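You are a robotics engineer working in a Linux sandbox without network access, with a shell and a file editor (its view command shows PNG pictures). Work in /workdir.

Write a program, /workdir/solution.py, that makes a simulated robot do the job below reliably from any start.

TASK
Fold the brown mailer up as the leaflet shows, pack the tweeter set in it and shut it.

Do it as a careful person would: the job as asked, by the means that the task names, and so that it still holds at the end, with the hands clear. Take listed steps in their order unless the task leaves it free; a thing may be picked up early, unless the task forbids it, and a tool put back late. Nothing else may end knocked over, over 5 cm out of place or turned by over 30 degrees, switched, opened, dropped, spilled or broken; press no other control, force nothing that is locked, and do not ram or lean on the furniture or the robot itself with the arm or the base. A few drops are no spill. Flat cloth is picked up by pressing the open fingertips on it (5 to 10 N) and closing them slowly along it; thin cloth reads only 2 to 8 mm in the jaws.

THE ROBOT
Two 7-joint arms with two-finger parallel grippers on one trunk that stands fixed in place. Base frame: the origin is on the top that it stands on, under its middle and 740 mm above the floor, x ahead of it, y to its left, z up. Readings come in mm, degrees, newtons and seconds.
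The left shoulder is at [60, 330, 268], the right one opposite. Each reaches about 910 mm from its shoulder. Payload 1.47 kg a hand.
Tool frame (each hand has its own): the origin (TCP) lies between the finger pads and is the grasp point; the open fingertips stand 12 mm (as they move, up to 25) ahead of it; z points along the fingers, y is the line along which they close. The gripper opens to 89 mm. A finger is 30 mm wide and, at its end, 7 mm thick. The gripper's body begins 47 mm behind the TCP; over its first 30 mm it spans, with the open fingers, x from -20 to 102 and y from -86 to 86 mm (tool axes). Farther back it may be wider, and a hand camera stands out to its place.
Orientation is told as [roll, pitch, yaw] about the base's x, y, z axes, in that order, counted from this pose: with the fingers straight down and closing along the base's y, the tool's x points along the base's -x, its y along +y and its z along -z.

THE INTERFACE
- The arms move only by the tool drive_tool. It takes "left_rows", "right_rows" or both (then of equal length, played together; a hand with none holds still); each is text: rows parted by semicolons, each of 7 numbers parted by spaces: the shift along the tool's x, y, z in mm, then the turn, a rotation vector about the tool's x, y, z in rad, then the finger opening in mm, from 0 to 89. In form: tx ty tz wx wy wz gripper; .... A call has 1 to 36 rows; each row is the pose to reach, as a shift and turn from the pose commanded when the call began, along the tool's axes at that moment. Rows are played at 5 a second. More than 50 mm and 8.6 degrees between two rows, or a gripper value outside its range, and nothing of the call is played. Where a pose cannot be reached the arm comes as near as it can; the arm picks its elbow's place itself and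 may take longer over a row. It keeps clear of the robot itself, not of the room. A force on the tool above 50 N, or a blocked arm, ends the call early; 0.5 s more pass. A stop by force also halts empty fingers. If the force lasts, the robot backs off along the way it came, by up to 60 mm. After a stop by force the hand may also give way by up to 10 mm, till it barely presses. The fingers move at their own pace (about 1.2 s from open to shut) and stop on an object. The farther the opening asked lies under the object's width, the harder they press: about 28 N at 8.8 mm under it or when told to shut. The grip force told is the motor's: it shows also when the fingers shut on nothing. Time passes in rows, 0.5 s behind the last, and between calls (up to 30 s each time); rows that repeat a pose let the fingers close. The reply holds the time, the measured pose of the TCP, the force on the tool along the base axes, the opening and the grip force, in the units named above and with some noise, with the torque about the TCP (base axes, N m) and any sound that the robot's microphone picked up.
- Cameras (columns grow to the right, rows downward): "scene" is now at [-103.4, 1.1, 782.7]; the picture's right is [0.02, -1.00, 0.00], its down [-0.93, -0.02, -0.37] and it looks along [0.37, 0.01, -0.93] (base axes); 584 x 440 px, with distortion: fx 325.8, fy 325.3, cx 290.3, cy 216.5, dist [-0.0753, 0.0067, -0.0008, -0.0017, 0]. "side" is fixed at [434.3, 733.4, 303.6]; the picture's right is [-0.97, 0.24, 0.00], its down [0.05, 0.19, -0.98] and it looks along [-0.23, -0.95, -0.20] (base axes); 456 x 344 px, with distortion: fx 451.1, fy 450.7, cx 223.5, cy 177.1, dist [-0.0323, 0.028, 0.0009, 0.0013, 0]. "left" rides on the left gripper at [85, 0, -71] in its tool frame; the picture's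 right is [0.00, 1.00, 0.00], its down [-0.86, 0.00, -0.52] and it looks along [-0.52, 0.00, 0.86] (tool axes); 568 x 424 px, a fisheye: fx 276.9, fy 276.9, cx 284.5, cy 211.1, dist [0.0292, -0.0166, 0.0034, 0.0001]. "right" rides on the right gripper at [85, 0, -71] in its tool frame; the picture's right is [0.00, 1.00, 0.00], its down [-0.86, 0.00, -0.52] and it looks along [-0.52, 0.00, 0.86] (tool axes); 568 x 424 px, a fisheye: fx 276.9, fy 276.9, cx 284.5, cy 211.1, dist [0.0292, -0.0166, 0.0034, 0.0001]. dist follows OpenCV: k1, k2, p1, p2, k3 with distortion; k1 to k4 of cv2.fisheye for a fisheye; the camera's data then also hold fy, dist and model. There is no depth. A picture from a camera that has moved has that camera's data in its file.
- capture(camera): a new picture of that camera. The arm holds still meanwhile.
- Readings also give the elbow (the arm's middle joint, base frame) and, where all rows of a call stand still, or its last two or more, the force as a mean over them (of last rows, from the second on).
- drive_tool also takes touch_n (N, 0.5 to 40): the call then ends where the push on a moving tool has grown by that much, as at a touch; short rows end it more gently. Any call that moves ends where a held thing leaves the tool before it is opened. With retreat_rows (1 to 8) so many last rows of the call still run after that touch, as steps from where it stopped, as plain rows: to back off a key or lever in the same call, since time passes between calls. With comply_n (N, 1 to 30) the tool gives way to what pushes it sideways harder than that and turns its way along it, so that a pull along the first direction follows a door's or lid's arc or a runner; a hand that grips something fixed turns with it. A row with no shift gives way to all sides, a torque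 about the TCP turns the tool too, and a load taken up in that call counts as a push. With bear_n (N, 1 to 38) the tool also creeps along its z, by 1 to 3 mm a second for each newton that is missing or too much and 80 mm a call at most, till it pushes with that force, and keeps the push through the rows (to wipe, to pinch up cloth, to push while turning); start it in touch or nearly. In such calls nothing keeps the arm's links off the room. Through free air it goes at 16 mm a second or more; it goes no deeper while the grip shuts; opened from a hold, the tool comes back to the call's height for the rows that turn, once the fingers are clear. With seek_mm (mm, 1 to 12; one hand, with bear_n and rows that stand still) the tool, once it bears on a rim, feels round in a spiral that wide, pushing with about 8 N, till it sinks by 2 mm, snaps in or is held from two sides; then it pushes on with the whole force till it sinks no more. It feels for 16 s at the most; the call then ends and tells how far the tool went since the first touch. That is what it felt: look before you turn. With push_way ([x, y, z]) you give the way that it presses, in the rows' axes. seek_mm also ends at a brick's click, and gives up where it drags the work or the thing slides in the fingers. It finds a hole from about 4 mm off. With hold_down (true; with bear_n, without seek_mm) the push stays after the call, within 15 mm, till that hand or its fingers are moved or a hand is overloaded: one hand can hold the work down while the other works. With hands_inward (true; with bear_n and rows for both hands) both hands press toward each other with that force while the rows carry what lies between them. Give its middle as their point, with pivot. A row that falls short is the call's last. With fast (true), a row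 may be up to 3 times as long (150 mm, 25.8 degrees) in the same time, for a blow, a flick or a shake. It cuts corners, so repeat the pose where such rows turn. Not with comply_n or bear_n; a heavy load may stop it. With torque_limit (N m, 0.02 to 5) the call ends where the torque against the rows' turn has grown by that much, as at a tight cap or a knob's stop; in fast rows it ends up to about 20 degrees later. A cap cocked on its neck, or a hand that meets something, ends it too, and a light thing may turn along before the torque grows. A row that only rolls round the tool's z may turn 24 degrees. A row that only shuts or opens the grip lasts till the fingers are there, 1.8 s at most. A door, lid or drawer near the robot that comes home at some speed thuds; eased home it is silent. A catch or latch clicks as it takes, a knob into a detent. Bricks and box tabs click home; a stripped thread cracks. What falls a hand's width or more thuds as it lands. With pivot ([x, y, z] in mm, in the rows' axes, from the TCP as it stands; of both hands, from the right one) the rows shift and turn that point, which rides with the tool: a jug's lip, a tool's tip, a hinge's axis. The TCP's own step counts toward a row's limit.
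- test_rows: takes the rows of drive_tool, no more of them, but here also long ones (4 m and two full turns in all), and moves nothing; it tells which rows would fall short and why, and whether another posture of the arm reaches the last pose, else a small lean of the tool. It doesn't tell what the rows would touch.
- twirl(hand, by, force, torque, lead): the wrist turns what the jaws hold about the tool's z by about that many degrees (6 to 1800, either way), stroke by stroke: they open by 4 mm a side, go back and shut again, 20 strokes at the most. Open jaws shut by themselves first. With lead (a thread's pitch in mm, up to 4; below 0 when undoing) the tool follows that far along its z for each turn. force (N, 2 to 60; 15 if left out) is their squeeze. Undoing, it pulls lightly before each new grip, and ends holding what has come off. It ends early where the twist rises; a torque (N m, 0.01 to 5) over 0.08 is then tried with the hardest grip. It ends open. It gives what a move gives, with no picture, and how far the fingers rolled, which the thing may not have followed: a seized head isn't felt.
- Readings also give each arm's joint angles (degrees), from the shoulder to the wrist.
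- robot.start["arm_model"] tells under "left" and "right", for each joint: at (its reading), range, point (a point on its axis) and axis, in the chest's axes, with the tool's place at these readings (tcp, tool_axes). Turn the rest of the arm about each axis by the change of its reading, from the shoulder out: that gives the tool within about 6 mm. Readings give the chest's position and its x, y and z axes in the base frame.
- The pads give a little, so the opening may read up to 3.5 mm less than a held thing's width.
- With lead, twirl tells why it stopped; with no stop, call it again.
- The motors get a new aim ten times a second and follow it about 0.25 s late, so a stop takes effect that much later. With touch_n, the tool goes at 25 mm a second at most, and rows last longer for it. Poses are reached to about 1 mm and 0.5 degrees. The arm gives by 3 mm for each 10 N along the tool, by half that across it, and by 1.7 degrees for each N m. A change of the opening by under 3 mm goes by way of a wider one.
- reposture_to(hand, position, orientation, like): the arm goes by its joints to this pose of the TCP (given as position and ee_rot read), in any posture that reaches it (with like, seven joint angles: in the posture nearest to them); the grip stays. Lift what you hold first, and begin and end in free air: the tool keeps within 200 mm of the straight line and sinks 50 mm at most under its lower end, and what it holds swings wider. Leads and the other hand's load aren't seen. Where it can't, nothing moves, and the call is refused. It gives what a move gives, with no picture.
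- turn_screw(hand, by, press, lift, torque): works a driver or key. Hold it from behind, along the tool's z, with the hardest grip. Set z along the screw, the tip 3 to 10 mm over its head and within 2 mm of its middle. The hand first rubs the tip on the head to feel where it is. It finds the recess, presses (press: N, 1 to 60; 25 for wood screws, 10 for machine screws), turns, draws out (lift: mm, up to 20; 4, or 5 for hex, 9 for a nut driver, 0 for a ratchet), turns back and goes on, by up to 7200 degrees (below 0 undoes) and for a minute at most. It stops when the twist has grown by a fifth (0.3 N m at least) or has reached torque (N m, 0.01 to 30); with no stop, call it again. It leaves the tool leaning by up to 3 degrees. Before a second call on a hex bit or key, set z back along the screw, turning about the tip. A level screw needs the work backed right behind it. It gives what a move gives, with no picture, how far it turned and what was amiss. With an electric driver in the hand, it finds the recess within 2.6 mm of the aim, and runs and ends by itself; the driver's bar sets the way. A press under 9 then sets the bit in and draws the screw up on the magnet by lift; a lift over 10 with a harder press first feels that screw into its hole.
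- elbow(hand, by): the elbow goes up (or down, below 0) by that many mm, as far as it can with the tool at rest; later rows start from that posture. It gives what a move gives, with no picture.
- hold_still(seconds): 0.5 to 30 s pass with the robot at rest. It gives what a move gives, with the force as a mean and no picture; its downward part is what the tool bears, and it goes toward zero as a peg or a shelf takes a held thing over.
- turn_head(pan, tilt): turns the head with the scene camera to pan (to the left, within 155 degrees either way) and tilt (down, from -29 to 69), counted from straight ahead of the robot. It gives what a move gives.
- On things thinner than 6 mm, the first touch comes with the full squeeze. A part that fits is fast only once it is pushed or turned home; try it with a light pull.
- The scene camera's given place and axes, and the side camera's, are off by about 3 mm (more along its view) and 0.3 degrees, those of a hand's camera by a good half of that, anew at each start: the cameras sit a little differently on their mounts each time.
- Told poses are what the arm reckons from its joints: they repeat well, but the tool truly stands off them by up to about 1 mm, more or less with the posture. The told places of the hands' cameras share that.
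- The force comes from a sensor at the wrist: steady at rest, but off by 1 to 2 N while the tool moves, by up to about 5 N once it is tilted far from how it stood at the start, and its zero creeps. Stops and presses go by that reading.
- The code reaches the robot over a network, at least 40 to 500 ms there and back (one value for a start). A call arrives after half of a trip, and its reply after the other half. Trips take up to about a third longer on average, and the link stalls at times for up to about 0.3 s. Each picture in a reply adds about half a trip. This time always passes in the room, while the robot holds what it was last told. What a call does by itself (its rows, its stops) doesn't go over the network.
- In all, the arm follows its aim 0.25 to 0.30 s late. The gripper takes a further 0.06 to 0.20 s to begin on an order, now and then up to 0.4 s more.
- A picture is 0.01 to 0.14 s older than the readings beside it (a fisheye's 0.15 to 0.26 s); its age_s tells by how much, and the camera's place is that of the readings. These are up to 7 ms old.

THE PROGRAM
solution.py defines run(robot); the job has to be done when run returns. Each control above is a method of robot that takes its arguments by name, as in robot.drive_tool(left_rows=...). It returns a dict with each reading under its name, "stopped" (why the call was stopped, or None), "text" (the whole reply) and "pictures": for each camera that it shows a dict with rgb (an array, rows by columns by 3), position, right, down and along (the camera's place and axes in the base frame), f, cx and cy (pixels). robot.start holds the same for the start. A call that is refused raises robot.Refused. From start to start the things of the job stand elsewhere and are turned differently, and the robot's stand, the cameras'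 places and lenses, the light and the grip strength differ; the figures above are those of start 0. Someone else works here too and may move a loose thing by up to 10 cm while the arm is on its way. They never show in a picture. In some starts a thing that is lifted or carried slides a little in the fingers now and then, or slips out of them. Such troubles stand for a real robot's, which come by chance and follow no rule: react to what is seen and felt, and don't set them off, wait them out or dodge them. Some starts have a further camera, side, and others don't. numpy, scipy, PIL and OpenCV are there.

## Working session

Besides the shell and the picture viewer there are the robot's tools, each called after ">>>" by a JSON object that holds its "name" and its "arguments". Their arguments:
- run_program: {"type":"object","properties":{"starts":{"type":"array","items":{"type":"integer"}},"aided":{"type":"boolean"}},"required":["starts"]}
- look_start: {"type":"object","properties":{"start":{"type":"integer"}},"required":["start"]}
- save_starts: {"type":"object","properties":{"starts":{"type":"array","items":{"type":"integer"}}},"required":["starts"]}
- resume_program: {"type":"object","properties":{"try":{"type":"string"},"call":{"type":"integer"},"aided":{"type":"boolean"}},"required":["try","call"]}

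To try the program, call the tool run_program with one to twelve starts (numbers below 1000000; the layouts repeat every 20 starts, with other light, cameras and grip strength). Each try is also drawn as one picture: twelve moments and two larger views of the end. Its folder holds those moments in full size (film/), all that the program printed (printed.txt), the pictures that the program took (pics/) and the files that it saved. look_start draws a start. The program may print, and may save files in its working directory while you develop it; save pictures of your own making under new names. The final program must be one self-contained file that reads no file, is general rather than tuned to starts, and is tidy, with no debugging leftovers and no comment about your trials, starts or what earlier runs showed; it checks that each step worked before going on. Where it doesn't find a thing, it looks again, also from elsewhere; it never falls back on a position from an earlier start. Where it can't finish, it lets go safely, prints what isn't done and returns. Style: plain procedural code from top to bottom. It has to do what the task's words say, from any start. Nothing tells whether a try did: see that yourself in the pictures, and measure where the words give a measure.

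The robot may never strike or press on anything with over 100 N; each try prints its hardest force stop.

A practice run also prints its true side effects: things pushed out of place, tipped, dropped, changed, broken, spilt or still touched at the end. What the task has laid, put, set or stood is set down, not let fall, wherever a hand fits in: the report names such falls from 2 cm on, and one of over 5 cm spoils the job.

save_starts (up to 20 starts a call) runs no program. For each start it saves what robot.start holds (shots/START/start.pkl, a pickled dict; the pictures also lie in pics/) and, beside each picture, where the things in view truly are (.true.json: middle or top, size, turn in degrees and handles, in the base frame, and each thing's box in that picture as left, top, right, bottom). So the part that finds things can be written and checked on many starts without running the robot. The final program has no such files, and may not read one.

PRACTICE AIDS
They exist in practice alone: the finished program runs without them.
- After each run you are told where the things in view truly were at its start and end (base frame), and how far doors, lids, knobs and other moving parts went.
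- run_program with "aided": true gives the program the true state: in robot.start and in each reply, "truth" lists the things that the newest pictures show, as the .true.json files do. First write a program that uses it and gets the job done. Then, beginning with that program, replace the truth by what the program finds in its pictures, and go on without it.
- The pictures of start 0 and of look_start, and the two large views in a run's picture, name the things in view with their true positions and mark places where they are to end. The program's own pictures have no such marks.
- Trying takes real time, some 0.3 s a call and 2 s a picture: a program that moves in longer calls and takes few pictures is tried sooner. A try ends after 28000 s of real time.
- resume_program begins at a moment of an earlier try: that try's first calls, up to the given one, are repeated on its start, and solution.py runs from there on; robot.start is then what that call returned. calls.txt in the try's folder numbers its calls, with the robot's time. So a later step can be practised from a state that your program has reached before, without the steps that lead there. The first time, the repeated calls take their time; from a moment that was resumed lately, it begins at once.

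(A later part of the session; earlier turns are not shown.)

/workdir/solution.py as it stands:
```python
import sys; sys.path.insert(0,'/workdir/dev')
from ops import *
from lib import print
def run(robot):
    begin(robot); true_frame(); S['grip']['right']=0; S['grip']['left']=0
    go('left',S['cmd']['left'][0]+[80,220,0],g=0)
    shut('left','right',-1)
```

View /workdir/v.png

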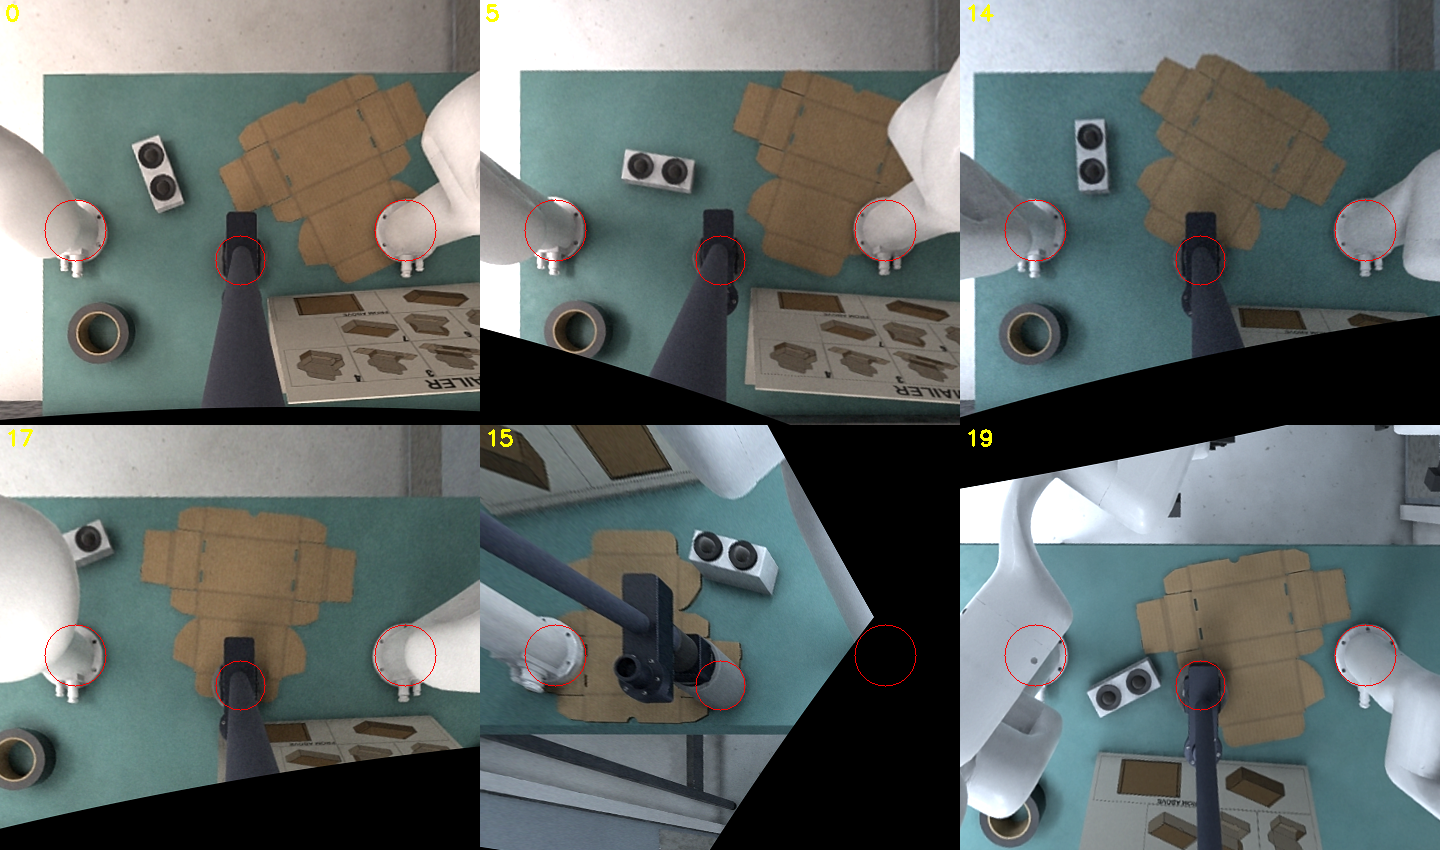

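```bash
cd /workdir; ls; ls dev; wc -l dev/*.py solution.py; cat dev/lib.py
```

```text
dev
m0.png
m10.png
pics
runs
shots
solution.py
start0
v.png
v2.png
__pycache__
cam.py
geo.py
kin.py
kin0.py
last
lg
lib.py
mont.py
ops.py
t1.py
t2.py
t3.py
top.py
   29 dev/cam.py
   94 dev/geo.py
   47 dev/kin.py
   13 dev/kin0.py
  247 dev/lib.py
   12 dev/mont.py
  281 dev/ops.py
   19 dev/t1.py
    6 dev/t2.py
   10 dev/t3.py
   13 dev/top.py
    7 solution.py
  778 total
import numpy as np, cv2, json, pickle
from scipy.spatial.transform import Rotation as Rot, Slerp
np.set_printoptions(suppress=True, precision=1, linewidth=160)
R0 = np.diag([-1.0, 1.0, -1.0])
HANDS = ("left", "right")
S = {}

def rot(axis, deg):
    v = np.eye(3)["xyz".index(axis)] if isinstance(axis, str) else np.asarray(axis, float) / np.linalg.norm(axis)
    return Rot.from_rotvec(v * np.radians(deg)).as_matrix()

def measured(hand):
    r = S["last"]
    return np.array(r[hand + "_position"], float), Rot.from_euler("xyz", r[hand + "_ee_rot"], degrees=True).as_matrix() @ R0

def begin(robot):
    S["robot"] = robot; S["last"] = robot.start; S["n"] = 0
    S["cmd"] = {h: measured(h) for h in HANDS}
    S["grip"] = {h: min(89, max(0, robot.start[h + "_grip_width"])) for h in HANDS}
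    S["truth"] = {}
    note(robot.start)

def note(r):
    S["last"] = r
    for t in r.get("truth", None) or []:
        if isinstance(t, dict): S["truth"][t["name"]] = t
    return r

def steps(p0, R0_, p1, R1, mm, deg):
    ang = np.degrees(Rot.from_matrix(R0_.T @ R1).magnitude())
    return max(1, int(np.ceil(max(np.linalg.norm(p1 - p0) / mm, ang / deg) - 1e-6)))

def expand(ways, mm=40, deg=8):
    """ways: {hand: [(p,R,g),...]} equal length; returns dense rows"""
    cur = {h: (S["cmd"][h][0], S["cmd"][h][1], S["grip"][h]) for h in ways}
    out = {h: [] for h in ways}
    for i in range(max(len(w) for w in ways.values())):
        nxt = {}
        for h, w in ways.items():
            p, R, g = w[min(i, len(w) - 1)]
            nxt[h] = (cur[h][0] if p is None else np.asarray(p, float), cur[h][1] if R is None else R, cur[h][2] if g is None else g)
        n = max(steps(*cur[h][:2], *nxt[h][:2], mm, deg) for h in ways)
        for h in ways:
            a, b = cur[h], nxt[h]
            w = Rot.from_matrix(a[1].T @ b[1]).as_rotvec()
            for k in range(1, n + 1):
                out[h].append((a[0] + (b[0] - a[0]) * k / n, a[1] @ Rot.from_rotvec(w * k / n).as_matrix(), a[2] + (b[2] - a[2]) * k / n))
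        cur = nxt
    return out

def rows_text(hand, rows):
    p0, Rc = S["cmd"][hand]
    return "; ".join("%.2f %.2f %.2f %.5f %.5f %.5f %.1f" % (*(Rc.T @ (p - p0)), *Rot.from_matrix(Rc.T @ R).as_rotvec(), min(89, max(0, g))) for p, R, g in rows)

def drive(ways, mm=40, deg=8, **kw):
    dense = expand(ways, mm, deg)
    n = len(next(iter(dense.values())))
    i = 0
    while i < n:
        j = min(n, i + 36)
        for h in dense:
            for k in range(i, j):
                if Rot.from_matrix(S["cmd"][h][1].T @ dense[h][k][1]).magnitude() > 2.8:
                    j = min(j, k); break
        before = dict(S["cmd"])
        args = {h + "_rows": rows_text(h, dense[h][i:j]) for h in dense}
        r = note(S["robot"].drive_tool(**args, **kw))
        S["n"] += 1
        trace(r, list(dense), kw)
        for h in dense:
            p, R, g = dense[h][j - 1]
            S["grip"][h] = g
            S["cmd"][h] = (p, R)
            if r["stopped"] or "bear_n" in kw or "comply_n" in kw:
                pm, Rm = measured(h)
                moved = np.linalg.norm(p - before[h][0]) > 0.01 or "bear_n" in kw
                if moved:
                    f = Rm.T @ np.array(r[h + "_wrist_force"])
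                    if "bear_n" in kw and not r["stopped"]:
                        d = R[:, 2] @ (pm - p) - 0.3 * f[2]
                        S["cmd"][h] = (p + R[:, 2] * d, R)
                    else:
                        line = [before[h]] + [x[:2] for x in dense[h][i:j]]
                        best = None
                        for (a, Ra), (b, Rb) in zip(line, line[1:]):
                            t = np.clip((pm - a) @ (b - a) / ((b - a) @ (b - a) + 1e-9), 0, 1)
                            c = a + (b - a) * t
                            if best is None or np.linalg.norm(c - pm) < best[0]:
                                best = (np.linalg.norm(c - pm), c, Ra @ Rot.from_rotvec(Rot.from_matrix(Ra.T @ Rb).as_rotvec() * t).as_matrix())
                        S["cmd"][h] = best[1:]
            else:
                e = np.linalg.norm(measured(h)[0] - p)
                why = [l for l in r["text"].split("\n") if l.startswith(h) and "out of reach" in l]
                if why or e > 9: print("  !! off", h, measured(h)[0] - p, why)
                if why:
                    S["cmd"][h] = measured(h)
                    if e > 6: raise SystemExit("short")
        if r["stopped"]:
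            if "touch_n" not in kw: print("  stopped:", r["stopped"][:90])
            if "held thing left" in r["stopped"] and not S.get("carrying"):
                rest = {}
                for h in dense:
                    k = int(np.argmin([np.linalg.norm(x[0] - measured(h)[0]) for x in dense[h][i:j]])) + i
                    S["cmd"][h] = measured(h); rest[h] = k
                k = min(max(rest.values()) + 1, n - 1)
                return drive({h: dense[h][k:] for h in dense}, 48, 8.5, **kw)
            return r
        i = j
    return r

def go(hand, p=None, R=None, g=None, **kw):
    return drive({hand: [(p, R, g)]}, **kw)

def down(yaw):
    return rot("z", yaw) @ R0

def show(tag=""):
    r = S["last"]
    print(tag, "t=%.1f" % r["t"], " ".join("%s p=%s r=%s F=%s g=%.1f" % (h[0], np.array(r[h + "_position"]), np.array(r[h + "_ee_rot"]), np.array(r[h + "_wrist_force"]), r[h + "_grip_width"]) for h in HANDS))

def snap(cam):
    r = S["robot"].capture(camera=cam)
    if "left_position" in r: note(r)
    else:
        for t in r.get("truth", None) or []: S["truth"][t["name"]] = t
    return r["pictures"][cam]

from kin import *
import io
LOG = open("log.txt", "w")
_print = print
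def print(*a):
    _print(*a, file=LOG); LOG.flush()

def joints(hand):
    return np.array(S["last"][hand + "_joint angles"])

def repose(hand, p, R, q=None):
    p = np.asarray(p, float)
    if q is None: q, e = natural(hand, p, R)
    eul = Rot.from_matrix(R @ R0).as_euler("xyz", degrees=True)
    r = note(S["robot"].reposture_to(hand=hand, position=[float(v) for v in p], orientation=[float(v) for v in eul], like=[float(v) for v in q]))
    S["cmd"][hand] = (p, R) if np.linalg.norm(measured(hand)[0] - p) < 2 else measured(hand)
    print("repose", hand, q, joints(hand), measured(hand)[0] - p, r["stopped"])
    return r

def tip(g):
    s = (g / 2 - 9) / 55
    return 12 + 55 * np.sqrt(1 - s * s) - 42.0

def axes(z, xhint):
    z = np.asarray(z, float) / np.linalg.norm(z)
    x = np.asarray(xhint, float); x = x - z * (x @ z); x /= np.linalg.norm(x)
    return np.column_stack([x, np.cross(z, x), z])

SHORT = {"front wall": "FW", "back wall": "BW", "left front ear": "lfe", "right front ear": "rfe", "left back ear": "lbe", "right back ear": "rbe", "left outer wall": "lo", "left wall top": "lt", "left inner wall": "li", "right outer wall": "ro", "right wall top": "rt", "right inner wall": "ri", "lid": "LID", "left lid wing": "lw", "right lid wing": "rw", "tuck flap": "TF"}
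def angles():
    T = {t["name"]: t for t in S["last"].get("truth") or []}
    m = T.get("brown mailer")
    s = "" if not m else "M=%s %g tilt%g " % (m["centre"], m["yaw"], m["tilt"])
    return s + " ".join("%s=%g" % (v, T["brown mailer " + k]["now"]) for k, v in SHORT.items() if "brown mailer " + k in T and abs(T["brown mailer " + k]["now"]) > 0.4)

def true_frame():
    m = S["truth"]["brown mailer"]
    S["M"] = (np.array([*m["centre"][:2], 0.0]), rot("z", m["yaw"]))
def W(p): return S["M"][0] + S["M"][1] @ np.asarray(p, float)
def V(v): return S["M"][1] @ np.asarray(v, float)
def Loc(p): return S["M"][1].T @ (np.asarray(p, float) - S["M"][0])
def tool(z, x): return axes(V(z), V(x))
def at(p, R, g=0, off=(0, 0, 0)):
    """pose with the fingertips' middle (plus off, tool axes) at mailer point p"""
    return W(p) - R @ (np.array([0, 0, tip(g)]) + off), R, g
def rep(tag="", hands=HANDS):
    if S.get("quiet"): return
    r = S["last"]
    o = ""
    for h in hands:
        p, R = measured(h)
        o += " %s tip=%s F=%s" % (h[0].upper(), Loc(p + R[:, 2] * tip(r[h + "_grip_width"])), S["M"][1].T @ np.array(r[h + "_wrist_force"]))
    print("@%.1f" % r["t"], tag, o, "|", angles(), "|", r.get("sound", "") or "")

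def sync(hand):
    r = drive({hand: [(None, None, None)]})
    S["cmd"][hand] = measured(hand)
def tiploc(h):
    p, R = measured(h)
    return Loc(p + R[:, 2] * tip(S["last"][h + "_grip_width"]))
def hold(h, p, R, n=10, g=0):
    go(h, *at(np.add(p, [0, 0, 15]), R, g))
    go(h, *at(np.add(p, [0, 0, -5]), R, g), touch_n=3, mm=2)
    way = [float(v) for v in R.T @ [0, 0, -1]]
    p0 = S["cmd"][h]
    drive({h: [(None, None, None)] * 5}, bear_n=n, hold_down=True, push_way=way)
    S["cmd"][h] = (np.r_[p0[0][:2], measured(h)[0][2] - 0.3 * n], p0[1])
def still(h, n=3):
    return drive({h: [(None, None, None)] * n})

def vert(az=0, lean=(0, 0)):
    """tool pointing down, camera toward azimuth az; the wrist leans by lean=(deg toward +x, deg toward +y)"""
    return axes([-np.tan(np.radians(lean[0])), -np.tan(np.radians(lean[1])), -1], [np.cos(np.radians(az)), np.sin(np.radians(az)), 0])
def tipat(p, R, g=0, off=(0, 0, 0)):
    return np.asarray(p, float) - R @ (np.array([0, 0, tip(g)]) + off), R, g
HOME = {"left": np.array([300, 230, 260.0]), "right": np.array([300, -230, 260.0])}
def go_home(g=0):
    order = sorted(HANDS, key=lambda h: -measured(h)[0][1] * (1 if h == "left" else -1))
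    for h in order:
        repose(h, HOME[h], vert(0))
    drive({h: [(None, None, g)] * 6 for h in HANDS})

def ltool(cam, lean=(0, 0)):
    """tool in the mailer frame: camera toward cam (x,y); wrist leans by (deg toward +x, deg toward +y)"""
    return S["M"][1] @ axes([-np.tan(np.radians(lean[0])), -np.tan(np.radians(lean[1])), -1], [*cam, 0])
def face(p, R, n, g=0):
    """pose with the bottom edge of the finger face that looks along n (mailer frame) at p"""
    return at(p, R, g, np.array([0, (7 + g / 2) * np.sign(R[:, 1] @ V([*n, 0])), 0]))
def lift_off(h, dz=100):
    go(h, measured(h)[0] + [0, 0, 0], None) if False else None
    go(h, S["cmd"][h][0] + [0, 0, dz]); sync(h)
def force(h): return S["M"][1].T @ np.array(S["last"][h + "_wrist_force"])

TRACE = open("trace.txt", "w")
def trace(r, hands, kw):
    if "M" not in S: return
    o = "t=%.1f %s" % (r["t"], ",".join("%s=%s" % kv for kv in kw.items() if kv[0] != "push_way"))
    for h in hands:
        o += " %s %s F%s g%.0f" % (h[0].upper(), tiploc(h), force(h), r[h + "_grip_width"])
    _print(o, "STOP" if r["stopped"] else "", angles(), r.get("sound", "") or "", file=TRACE); TRACE.flush()

def split(h, p, R):
    """lean (rotation vector) and the camera's azimuth counted from the arm's own direction"""
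    ax = np.cross([0, 0, -1.0], R[:, 2]); s = np.linalg.norm(ax)
    lean = ax / max(s, 1e-9) * np.arctan2(s, -R[2, 2])
    x = Rot.from_rotvec(-lean).apply(R[:, 0])
    return lean, (np.degrees(np.arctan2(x[1], x[0])) - armaz(h, p, R[:, 2]) + 180) % 360 - 180
def armaz(h, p, z):
    w = p - 247 * z
    return np.degrees(np.arctan2(w[1] - (330 if h == "left" else -330), w[0] - 60))
def flight(h, p, R, g, start=None):
    p0, Ra = start or S["cmd"][h]
    (l0, a0), (l1, a1) = split(h, p0, Ra), split(h, p, R)
    n = int(abs(a1 - a0) / 30) + 1; out = []
    for u in np.arange(1, n + 1) / n:
        q = p0 + (p - p0) * u; L = Rot.from_rotvec(l0 + (l1 - l0) * u).as_matrix()
        out.append((q, L @ vert(a0 + (a1 - a0) * u + armaz(h, q, -L[:, 2])), g))
    return out
def fly(h, p, R, g=0):
    return drive({h: flight(h, p, R, g)})
```

```bash
cd /workdir; cat dev/ops.py
```

```text
from lib import *
from lib import print
import geo
def gap(): return geo.dist(geo.cloud(*measured('left'),S['grip']['left']),*measured('right'),S['grip']['right'])
def side(p,R,n,g=0):
    """pose with the bottom edge of the fingers' side that looks along n (mailer frame) at p"""
    return at(p,R,g,np.array([15*np.sign(R[:,0]@V([*n[:2],0])),0,0]))
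def travel(h,p,R,g=0,z=245):
    """up, across and down"""
    p0,Ra=S['cmd'][h]; top=z+tip(0)
    if p0[2]<top: go(h,np.r_[p0[:2],top])
    fly(h,np.r_[p[:2],max(top,p[2])],R,g)
    if p[2]<top: go(h,p,R,g)
def hold(h,p,R,n,g=0):
    travel(h,*at([*p,18],R,g)); sync(h); f0=force(h)
    go(h,*at([*p,-3],R,g),touch_n=3,mm=2)
    way=[float(v) for v in R.T@[0,0,-1]]; p0=S['cmd'][h][0]
    shift=np.zeros(3)
    for i in range(4):
        d=R.T@shift
        rows='; '.join(['%.2f %.2f %.2f 0 0 0 %g'%(*d,g)]*(8 if i==0 else 4))
        note(S['robot'].drive_tool(**{h+'_rows':rows},bear_n=n,hold_down=True,push_way=way)); p0=p0+shift
        f=force(h)-f0; print('  load',f)
        if np.hypot(*f[:2])<1.2: break
        shift=V([0.6*f[0],0.6*f[1],0])
    S['cmd'][h]=(np.r_[p0[:2],measured(h)[0][2]-0.3*n],R)
def unhold(h,up=110,aside=(0,0)):
    go(h,S['cmd'][h][0]+[0,0,25],mm=10); sync(h)
    go(h,S['cmd'][h][0]+V([*aside,up-25]))
def press_edge(h,n3,P,f0):
    r=go(h,S['cmd'][h][0]+V(n3)*14,touch_n=min(P,3),mm=1)
    for i in range(5):
        f=-(force(h)-f0)@n3
        if f>P*0.85: break
        drive({h:[(S['cmd'][h][0]+V(n3)*min(5,(P-f)/2.8),None,None)]*2})
    rep('  push %.1f'%f,[h])
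def edge_fold(h,p,n,L,P,tops,R,Rlate,r=43):
    """lift the flap whose free edge is at p (n: toward the crease, L away) and fold it to top degrees"""
    n3=np.array([*n,0.]); up=np.array([0,0,1.]); p=np.array([*p,0.]); crease=p+[0,0,1.5]+n3*L
    drive({h:[side(p-7*n3+[0,0,100],R,n),side(p-7*n3+[0,0,8],R,n)]}); sync(h); f0=force(h)
    go(h,*side(p-7*n3+[0,0,-3],R,n),touch_n=2,mm=1)
    low=S['cmd'][h][0]
    press_edge(h,n3,P,f0); p0=S['cmd'][h][0]
    arc=lambda a,slack=0,drop=0:(p0+V(n3*(L*(1-np.cos(np.radians(a)))-slack)+up*(L*np.sin(np.radians(a))-drop)),R,0)
    drive({h:[arc(a) for a in (8,16,24,30)]}); rep('first',[h])
    drive({h:[(low+[0,0,15],R,0),(low,R,0)]}); rep('low',[h])
    press_edge(h,n3,P*0.5,f0); p0=S['cmd'][h][0]
    def late(a):
        t=np.radians(a); u=np.interp(a,[50,100],[0,1]); RR=R@Rot.from_rotvec(u*Rot.from_matrix(R.T@Rlate).as_rotvec()).as_matrix()
        if a<90: return side(crease-n3*(L*np.cos(t)-np.interp(a,[20,60],[P*0.17,0.5]))+up*(L*np.sin(t)-(L-r)),RR,n)
        return side(crease-n3*(r*np.cos(t)-0.5*np.sin(t))+up*(r*np.sin(t)-1.5*np.cos(t)),RR,n)
    drive({h:[late(a) for a in (20,26,33,40,50)]}); rep('early',[h]); back=50
    for top in tops:
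        drive({h:[late(a) for a in np.arange(back+10,top,10)]+[late(top)]*2}); rep('top',[h])
        back=top*0.5-15
        drive({h:[late(a) for a in np.arange(top,back,-12)]+[late(back)]}); rep('back',[h])
    drive({h:[(late(back)[0]+V(-n3*10+up*10),None,None),(late(back)[0]+V(-n3*10+up*90),None,None)]}); sync(h); rep('off',[h])
def fold_front():
    true_frame()
    hold('left',[42,40],ltool([1,0],(0,25)),30); rep('hold'); true_frame()
    edge_fold('right',[42,-109.7],(0,1),53.2,18,[150,158,162,163],ltool([0,-1],(10,0)),ltool([0,-1],(15,-10)))
    unhold('left')
def raise_flap():
    true_frame()
    go('left',*at([0,285,130],ltool([0,1],(12,0))))
    hold('right',[10,150],ltool([1,0],(0,-22)),30); rep('hold'); true_frame()
    edge_fold('left',[10,265],(0,-1),45.8,18,[120],ltool([0,1],(12,0)),ltool([0,1],(15,5)),36)
    unhold('right')
def raise_back():
    true_frame()
    hold('right',[78,-15],ltool([0,-1],(35,-5)),25); rep('hold'); true_frame()
    def pose(a,el,g,r=162.7,d=20):
        t=np.radians(a); R=S['M'][1]@rot('x',el-90)@axes([0,0,-1],[-1,0,0])
        c=np.array([0,56.5+r*np.cos(t),1.5+r*np.sin(t)]); u=np.array([0,np.cos(np.radians(el)),np.sin(np.radians(el))])
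        return at(c+u*d,R,0)[:2]+(g,)
    fly('left',*pose(0,75,44,d=110)); go('left',*pose(0,70,44,d=60)); sync('left')
    drive({'left':[pose(0,68,44)]},mm=10); drive({'left':[pose(0,68,0)]}); rep('pinched',['left']); print(S['last']['left_grip_width'])
    el=lambda a: np.interp(a,[0,105,150],[70,80,105])
    for A in (np.arange(5,31,5),np.arange(36,61,6),np.arange(66,91,6),np.arange(95,106,5)):
        drive({'left':[pose(a,el(a),0,r=np.interp(a,[90,114],[162.7,161])) for a in A]}); rep('arc %g'%A[-1],['left'])
    print(gap())
    unhold('right',120,(90,-60)); rep('holder off',['left'])
    for A in (np.arange(110,131,4),np.arange(134,151,4)):
        drive({'left':[pose(a,el(a),0,r=161) for a in A]}); rep('arc %g'%A[-1],['left'])
    lower_back()
def lid_pose(a,el,g,r=162.7,d=20):
    t=np.radians(a); R=S['M'][1]@rot('x',el-90)@axes([0,0,-1],[-1,0,0])
    c=np.array([0,56.5+r*np.cos(t),1.5+r*np.sin(t)]); u=np.array([0,np.cos(np.radians(el)),np.sin(np.radians(el))])
    return at(c+u*d,R,0)[:2]+(g,)
def lower_back():
    pose=lid_pose
    drive({'left':[pose(a,np.interp(a,[82,148],[82,105]),0,r=162) for a in np.arange(148,81,-6)]}); rep('back',['left'])
    drive({'left':[pose(82,82,40)]}); drive({'left':[pose(82,82,40,d=90)]}); sync('left'); rep('off')

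def station(x,y,yaw): S['M']=(np.array([x,y,0.]),rot('z',yaw))
def carry(h,xm,cam,path,lean=0):
    """pinch the front wall and slide the box along path"""
    true_frame()
    R=S['M'][1]@rot('x',5)@axes([-np.tan(np.radians(lean)),0,-1],[cam,0,0]); R0_=S['M'][1].T@R
    c=np.array([xm,-59,28.])
    fly(h,*at(c+[0,-8,130],R,40)); go(h,*at(c+[0,-4,40],R,0)[:2],40); sync(h)
    go(h,*at(c,R,0)[:2],40); go(h,g=0); rep('FW pinched %.1f'%S['last'][h+'_grip_width'],[h])
    way=[]
    for st in path:
        station(*st); way.append(at(c+[0,0,0.5],S['M'][1]@R0_))
    drive({h:way},mm=15,deg=4); rep('carried',[h])
    go(h,g=40); go(h,S['cmd'][h][0]+V([0,-8,130])); sync(h); rep('off')

def ear_pose(s,w,phi,z=13,back=0):
    r=np.interp(phi,[30,90],[46,36]) if w>0 else 35
    t=np.radians(phi); d=np.array([s*np.cos(t),-w*np.sin(t),0]); n=np.array([-s*np.sin(t),-w*np.cos(t),0])
    if w>0: R=ltool([-s*np.interp(phi,[30,90],[0,0.35]),-1],(s*np.interp(phi,[30,60,160],[36,31,33]),np.interp(phi,[30,70,130],[8,0,-10])))
    else: R=ltool([0,-1],(s*np.interp(phi,[60,150],[0,10]),np.interp(phi,[0,90],[8,3])))
    Q=S['M'][1].T@R
    return at(np.array([95*s,58.5*w,z])+d*r-n*(1.5+back+(4*np.interp(phi,[30,90],[1,0]) if w<0 else 0)+15*abs(n@Q[:,0])+7*abs(n@Q[:,1])),R)
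def ear(h,s,w,top=150,a0=-18):
    p,R,g=ear_pose(s,w,a0,back=10)
    (travel(h,p+V([25*s,25,120]),R) if w>0 else fly(h,p+V([0,0,60]),R)); go(h,p+V([10*s if w>0 else 0,0,30])); sync(h); go(h,p,R)
    drive({h:[ear_pose(s,w,a) for a in [a0,0,15,30,45,60,75,90,105,120,135,top]]}); rep('ear %d'%top,[h])
    wait(8); rep('dwell',[h])
    drive({h:[ear_pose(s,w,a) for a in (135,120,105,90,75)]}); rep('ear back',[h])
    if w>0: go(h,*at([140*s,0,75],ltool([0,-1],(15*s,0))))
    else: go(h,S['cmd'][h][0]+V([5*s,0,60]))
    sync(h); rep('off',[h])
def base_hold(h,s,n=25):
    true_frame(); hold(h,[-58*s,-11],ltool([-s,0],(-10*s,0)),n,32); rep('hold'); true_frame()
def park(h,to,lean,flip=0):
    T=S['truth']['tweeter set']; c=np.array([*T['centre'][:2],12.]); az=(T['yaw']+90)%180-90+flip
    R=rot('z',az)@vert(0,(lean,0)); fly(h,*tipat(c+[0,0,150],R,89)); go(h,*tipat(c+[0,0,45],R,89)); sync(h); go(h,*tipat(c,R,57)[:2],89); go(h,g=45); print('grip',S['last'][h+'_grip_width'])
    go(h,tipat(c+[0,0,40],R,57)[0]); R=vert(0,(lean,0)); fly(h,tipat([*to,52],R,57)[0],R,45); go(h,tipat([*to,20],R,57)[0]);  go(h,tipat([*to,8],R,57)[0],touch_n=2,mm=3); go(h,g=89); go(h,tipat([*to,200],R,57)[0]); sync(h)

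def chain_lift(h,s):
    """lift the side chain by its end and lay the inner wall over"""
    n=(-s,0); n3=np.array([-s,0,0.]); up=np.array([0,0,1.]); R=ltool([-s,0],(0,8)); p=np.array([208.5*s,0,0])
    fly(h,*side(p-8*n3+[0,0,70],R,n)); go(h,*side(p-8*n3+[0,0,8],R,n)); sync(h); f0=force(h)
    go(h,*side(p-8*n3+[0,0,-3],R,n),touch_n=2,mm=1)
    low=S['cmd'][h][0]
    def lift(A,a0,P):
        p0=S['cmd'][h][0]; more=0
        for a in A:
            t,t0=np.radians(a),np.radians(a0); L=110-more-np.interp(a-a0,[0,14],[0,1.8])
            go(h,p0+V(n3*(110*np.cos(t0)-L*np.cos(t))+up*(L*np.sin(t)-110*np.sin(t0))),mm=4)
            f=(force(h)-f0)@(up*np.sin(t)-n3*np.cos(t)); more+=np.clip((P-f)/4,-1,1); rep('lift %d P=%.1f'%(a,f),[h])
    press_edge(h,n3,11,f0); lift((5,11,17,24),0,10)
    drive({h:[(low+[0,0,30],R,0),(low+[0,0,0.5],R,0)]}); rep('low',[h])
    press_edge(h,n3,3.5,f0); lift((12,20,32,48,66),6,2.5)
    def lead(x,z,turn=1,g=0,lean=0):
        R=ltool([-s*np.cos(turn*np.pi/2),-np.sin(turn*np.pi/2)],(lean*s,8*(1-turn))); Q=S['M'][1].T@R
        return at([s*(x+15*abs(Q[0,0])+(7+g/2)*abs(Q[0,1])),-12*turn,z+g/2*np.sin(np.radians(lean))],R,g)
    for P in ([(128,88,.33),(114,88,.67),(100,86,1)],[(85,84),(72,76)],[(64,66),(62,60)]):
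        drive({h:[lead(*q) for q in P]},mm=12); rep('push %s'%(P[-1],),[h])
def straddle(s,xi,xo,z,lean=0):
    g=(xo-xi)/np.cos(np.radians(lean)); R=ltool([0,-1],(lean*s,0))
    return at([s*(xi+xo)/2,-12,z-g/2*np.sin(np.radians(lean))],R,g)
def heard(r):
    x=[l for l in r['text'].split('\n') if l.startswith('heard')]
    if x: print(x)
    return 'click' in ''.join(x)
def roll(h,s):
    drive({h:[straddle(s,69,69+g,60,g/3) for g in range(5,51,5)]}); rep('open',[h])
    for Q in (((75,112,60,16),(82,106,58,16),(85,103,55,16),(85,103,51,16),(85,103,44,13),(82,103,34,8),(76,104,22,0),(72,106,10,0)),
              ((78,106,13),(84,106,16),(88,106,19),(92,106,22),(96,106,25)),((95,99,26),),((95,99,20),),((95,99,16),)):
        r=drive({h:[straddle(s,*q) for q in Q+Q[-1:]]},mm=3); rep('roll %s g=%.1f gf=%.1f'%(Q[-1],r[h+'_grip_width'],r[h+'_gripper_force']),[h])
        if heard(r) or force(h)[2]>30: break
def let_go(h,g=30,up=90):
    drive({h:[(None,None,g)]}); sync(h)
    go(h,S['cmd'][h][0]+[0,0,up]); rep('off',[h])
def slide_to(h,path):
    true_frame(); p,R=measured(h); pl,Rl=Loc(p),S['M'][1].T@R; way=[]
    for st in path:
        station(*st); way.append((W(pl)+[0,0,0.5],S['M'][1]@Rl,None))
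    drive({h:way},mm=15,deg=4); rep('carried',[h])

def right_walls(h,s):
    R=ltool([0,-1],(5*s,5))
    drive({h:[side([60*s,-95,90],R,(0,1)),side([60*s,-90,35],R,(0,1))]}); sync(h)
    for y in (-58,):
        drive({h:[side([60*s,y,35],R,(0,1))]*2},mm=10); rep('FW push %d'%y,[h])
    drive({h:[side([60*s,-80,35],R,(0,1)),side([60*s,-80,100],R,(0,1))]}); rep('FW left',[h])
    R=ltool([0,-1],(10*s,0))
    drive({h:[side([120*s,-40,215],R,(0,-1)),side([120*s,165,215],R,(0,-1)),side([60*s,165,160],R,(0,-1))]}); sync(h)
    for y in (46,):
        drive({h:[side([60*s,y,160],R,(0,-1))]*2},mm=15); rep('BW push %d'%y,[h])
    drive({h:[side([60*s,120,160],R,(0,-1)),side([120*s,130,215],R,(0,-1))]}); rep('BW left',[h])
    drive({h:[side([160*s,0,215],R,(0,-1))]}); sync(h)

def wait(sec):
    r=note(S['robot'].hold_still(seconds=sec)); return r
def press_back(top=160,held=False):
    true_frame()
    if not held: hold('right',[170,0],ltool([1,0],(10,0)),25,70); rep('hold'); true_frame()
    h='left'; R=ltool([-1,0],(-8,8))
    def lead(y,z): return at([30,y+7,z+1],R)
    def on(a,r,off=1.5):
        t,u=np.radians(a),np.radians(a+5)
        p=np.array([56.5,1.5])+min(r,53)*np.array([np.cos(t),np.sin(t)])+max(r-53,0)*np.array([np.cos(u),np.sin(u)])+off*np.array([np.sin(t),-np.cos(t)])
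        return lead(*p)
    fly(h,*lead(165,230)); go(h,*lead(165,128)); sync(h)
    for P in ([(58,148),(75,148),(95,148),(110,145)],[(118,125),(125,100)],[(130,70),(134,52),(138,46)],[(145,44),(152,42)],[(top,41)]*2):
        drive({h:[on(*q) for q in P]},mm=12); rep('spiral %s'%(P[-1],),[h])
    for i in range(3):
        wait(3); rep('dwell',[h])
    drive({h:[on(*q) for q in [(150,43),(136,48),(125,100),(110,145),(95,148),(80,148)]]},mm=15); rep('back',[h])
    drive({h:[lead(100,160),lead(100,260)]}); sync(h); rep('off',[h])
    unhold('right')

def grip_front(h,x):
    s=np.sign(x); R=ltool([s,0],(8*s,0))
    travel(h,*at([x,-57,75],R,36)); sync(h)
    go(h,*at([x,-57,30],R,0)[:2],36); drive({h:[(None,None,0)]}); rep('FW pinched %.1f'%S['last'][h+'_grip_width'],[h]); bear(h,8)
def bear(h,n):
    p,R=S['cmd'][h]
    note(S['robot'].drive_tool(**{h+'_rows':'; '.join(['0 0 0 0 0 0 %g'%S['grip'][h]]*6)},bear_n=n,hold_down=True,push_way=[float(v) for v in R.T@[0,0,-1]]))
    S['cmd'][h]=(np.r_[p[:2],measured(h)[0][2]-0.3*n],R); rep('bear',[h])
def wing_pose(s,x,yf,g,z=110,lean=55,cam=1,yh=57.5):
    R=ltool([s*cam,0],(s*lean,0)); c,n=np.cos(np.radians(lean)),np.sin(np.radians(lean))
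    return at([s*(x+15*c),yh+yf+g/2,z-15*n],R,g)
def wing_path(s,**kw):
    P=[]
    for w,r in ((-20,38),(0,38),(15,38),(30,38),(45,37),(60,35),(75,33),(90,31)):
        t=np.radians(w); P.append(wing_pose(s,87+r*np.cos(t)+1.5*np.sin(t),-r*np.sin(t)+7+1.5*np.cos(t)-np.interp(w,[0,20,60,90],[0,7,5,0]),0,np.interp(w,[30,90],[110,120]),**kw))
    return P+[wing_pose(s,89,-24,g,120,**kw) for g in range(6,49,6)]+[wing_pose(s,*q,120,**kw) for q in ((78,-20,38),(68,-15,28),(62,-5,10))]
def wing(h,s):
    P=wing_path(s); p,R,g=P[0]
    travel(h,p+V([40*s,10,0]),R,g); sync(h); go(h,p); rep('at wing',[h])
    for Q in (P[1:3],P[3:5],P[5:8],P[8:16],P[16:18],P[18:]*2):
        drive({h:Q},mm=6); rep('wing g=%.0f'%S['last'][h+'_grip_width'],[h])
    wait(5); rep('dwell',[h])
    drive({h:[P[17],P[16],P[15],wing_pose(s,150,-24,48,125)]},mm=10); rep('wing left',[h])
    go(h,S['cmd'][h][0]+[0,0,140]); sync(h)

def tf_pose(s,lam,a,g=0,d=0,x=45):
    l,t=np.radians(lam),np.radians(lam+a); u=np.array([0,-np.sin(t),np.cos(t)])
    c=np.array([s*x,57.5-110*np.sin(l),54.3+110*np.cos(l)])+u*(26+d)
    return at(c,S['M'][1]@axes(-u,[-s,0,0]))[:2]+(g,)
def fold_tuck(h,s,top=105,dwell=6):
    travel(h,*tf_pose(s,0,0,60,45)); sync(h); go(h,*tf_pose(s,0,0,60)); drive({h:[(None,None,0)]}); rep('TF pinched %.1f'%S['last'][h+'_grip_width'],[h])
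    for Q in (((-10,10),(-20,20),(-30,32)),((-40,44),(-48,56),(-55,68),(-60,80)),((-60,92),(-60,top))):
        drive({h:[tf_pose(s,*q) for q in Q]},mm=15,deg=6); rep('tuck %s'%(Q[-1],),[h])
    wait(dwell); rep('dwell',[h])
    drive({h:[tf_pose(s,*q) for q in ((-52,92),(-44,80),(-34,68),(-25,60))]},mm=15,deg=6); rep('back',[h])
    drive({h:[(None,None,44)]}); go(h,*tf_pose(s,-25,60,44,60)); sync(h); rep('off',[h])
def pack(h,yc=-6):
    T=S['truth']['tweeter set']; c=np.array([*T['centre'][:2],17.]); az=(T['yaw']+90)%180-90
    R=rot('z',az)@vert(0); travel(h,*tipat(c+[0,0,45],R,89)); sync(h); f0=force(h); go(h,*tipat(c,R,57)[:2],89); go(h,g=0); print('grip',S['last'][h+'_grip_width'])
    go(h,tipat(c+[0,0,110],R,57)[0]); wait(1); print('weight',force(h)-f0); true_frame()
    R=ltool([-1,0]); fly(h,at([-190,-50,125],R,57)[0],R,0)
    drive({h:[at([0,yc-35,115],R,57)[:2]+(0,),at([0,yc,85],R,57)[:2]+(0,),at([0,yc,30],R,57)[:2]+(0,)]},mm=25); rep('over',[h])
    go(h,at([0,yc,15],R,57)[0],touch_n=4,mm=2); rep('down',[h]); drive({h:[(None,None,66)]*2}); go(h,at([0,yc,90],R,57)[0]); go(h,at([0,-40,250],R,57)[0]); sync(h); rep('packed',[h])
    snap('scene'); print(S['truth']['tweeter set'])

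def corner(p,n,R):
    """pose with the shut fingertips' foremost corner against the plane through p with normal n"""
    m=R.T@V(n); return at(p,R,0,np.array([-15*np.clip(m[0]*8,-1,1),-7*np.clip(m[1]*8,-1,1),0]))
def chain(lam,a,r,yh=55.5):
    l,t=np.radians(lam),np.radians(lam+a)
    n=np.array([0,np.cos(t),np.sin(t)])
    return np.array([0,yh-110*np.sin(l)-r*np.sin(t),54.3+110*np.cos(l)+r*np.cos(t)])+1.5*n,n
def on_flap(s,lam,a,up=0,yh=62.):
    R=ltool([0,-1],(s*10,np.interp(lam+a,[100,130,185],[0,-8,-16]))); dx=[s*5,0,0]
    if lam+a<90: return side(chain(lam,a,46,yh)[0]+[0,22,up]+dx,R,(0,1))
    return side(chain(lam,a,np.interp(lam,[0,45,72],[24,32,25]),yh)[0]+[0,0,up]+dx,R,(0,1))
def on_lid(s,lam,r,up=0,yh=60.):
    l=np.radians(lam); n=np.array([0,np.cos(l),np.sin(l)])
    return side(np.array([s*5,yh-r*np.sin(l),54.3+r*np.cos(l)])+(1.5+up)*n,ltool([0,1],(s*10,np.interp(lam,[10,50,85],[20,14,0]))),(0,-1))
def shut(A,B,s,skip=False):
    if not skip:
        travel(B,*on_flap(-s,-28,60,20)); sync(B); rep('over',[B])
        for Q in (((-28,60),(-32,75),(-36,90),(-38,102)),((-28,102),(-18,102),(-8,102)),((2,102),(8,102))):
            drive({B:[on_flap(-s,*q) for q in Q]},mm=8); rep('lower %s'%(Q[-1],),[B])
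    travel(A,*on_lid(s,8,78,25)); sync(A); go(A,*on_lid(s,8,78))
    ra=lambda l:np.interp(l,[8,20,48,72],[78,70,38,40]); lead=lambda l:np.interp(l,[20,50],[0,3])
    for Q in (((14,102),(20,103)),((28,104),(36,106)),((44,109),(52,114)),((58,117),(64,118)),((68,118),(72,118))):
        r=drive({B:[on_flap(-s,*q,yh=np.interp(q[0],[10,50],[62,60])) for q in Q],A:[on_lid(s,q[0]+lead(q[0]),ra(q[0])) for q in Q]},mm=4,touch_n=14); rep('tuck %s'%(Q[-1],))
        if r['stopped']: return
    drive({A:[on_lid(s,82,40)]},mm=3); rep('in')
    go(B,S['cmd'][B][0]+V([0,-15,10]),mm=8); go(B,S['cmd'][B][0]+V([-150*s,0,100])); rep('B off')
    for l in (88,94,100):
        go(A,*on_lid(s,l,40),mm=2); rep('home',[A]); heard(S['last'])
    wait(10); rep('dwell',[A])
    go(A,S['cmd'][A][0]+[0,0,30],mm=3); rep('off',[A]); go(A,S['cmd'][A][0]+[0,0,100]); wait(15); rep('later',[A])
```

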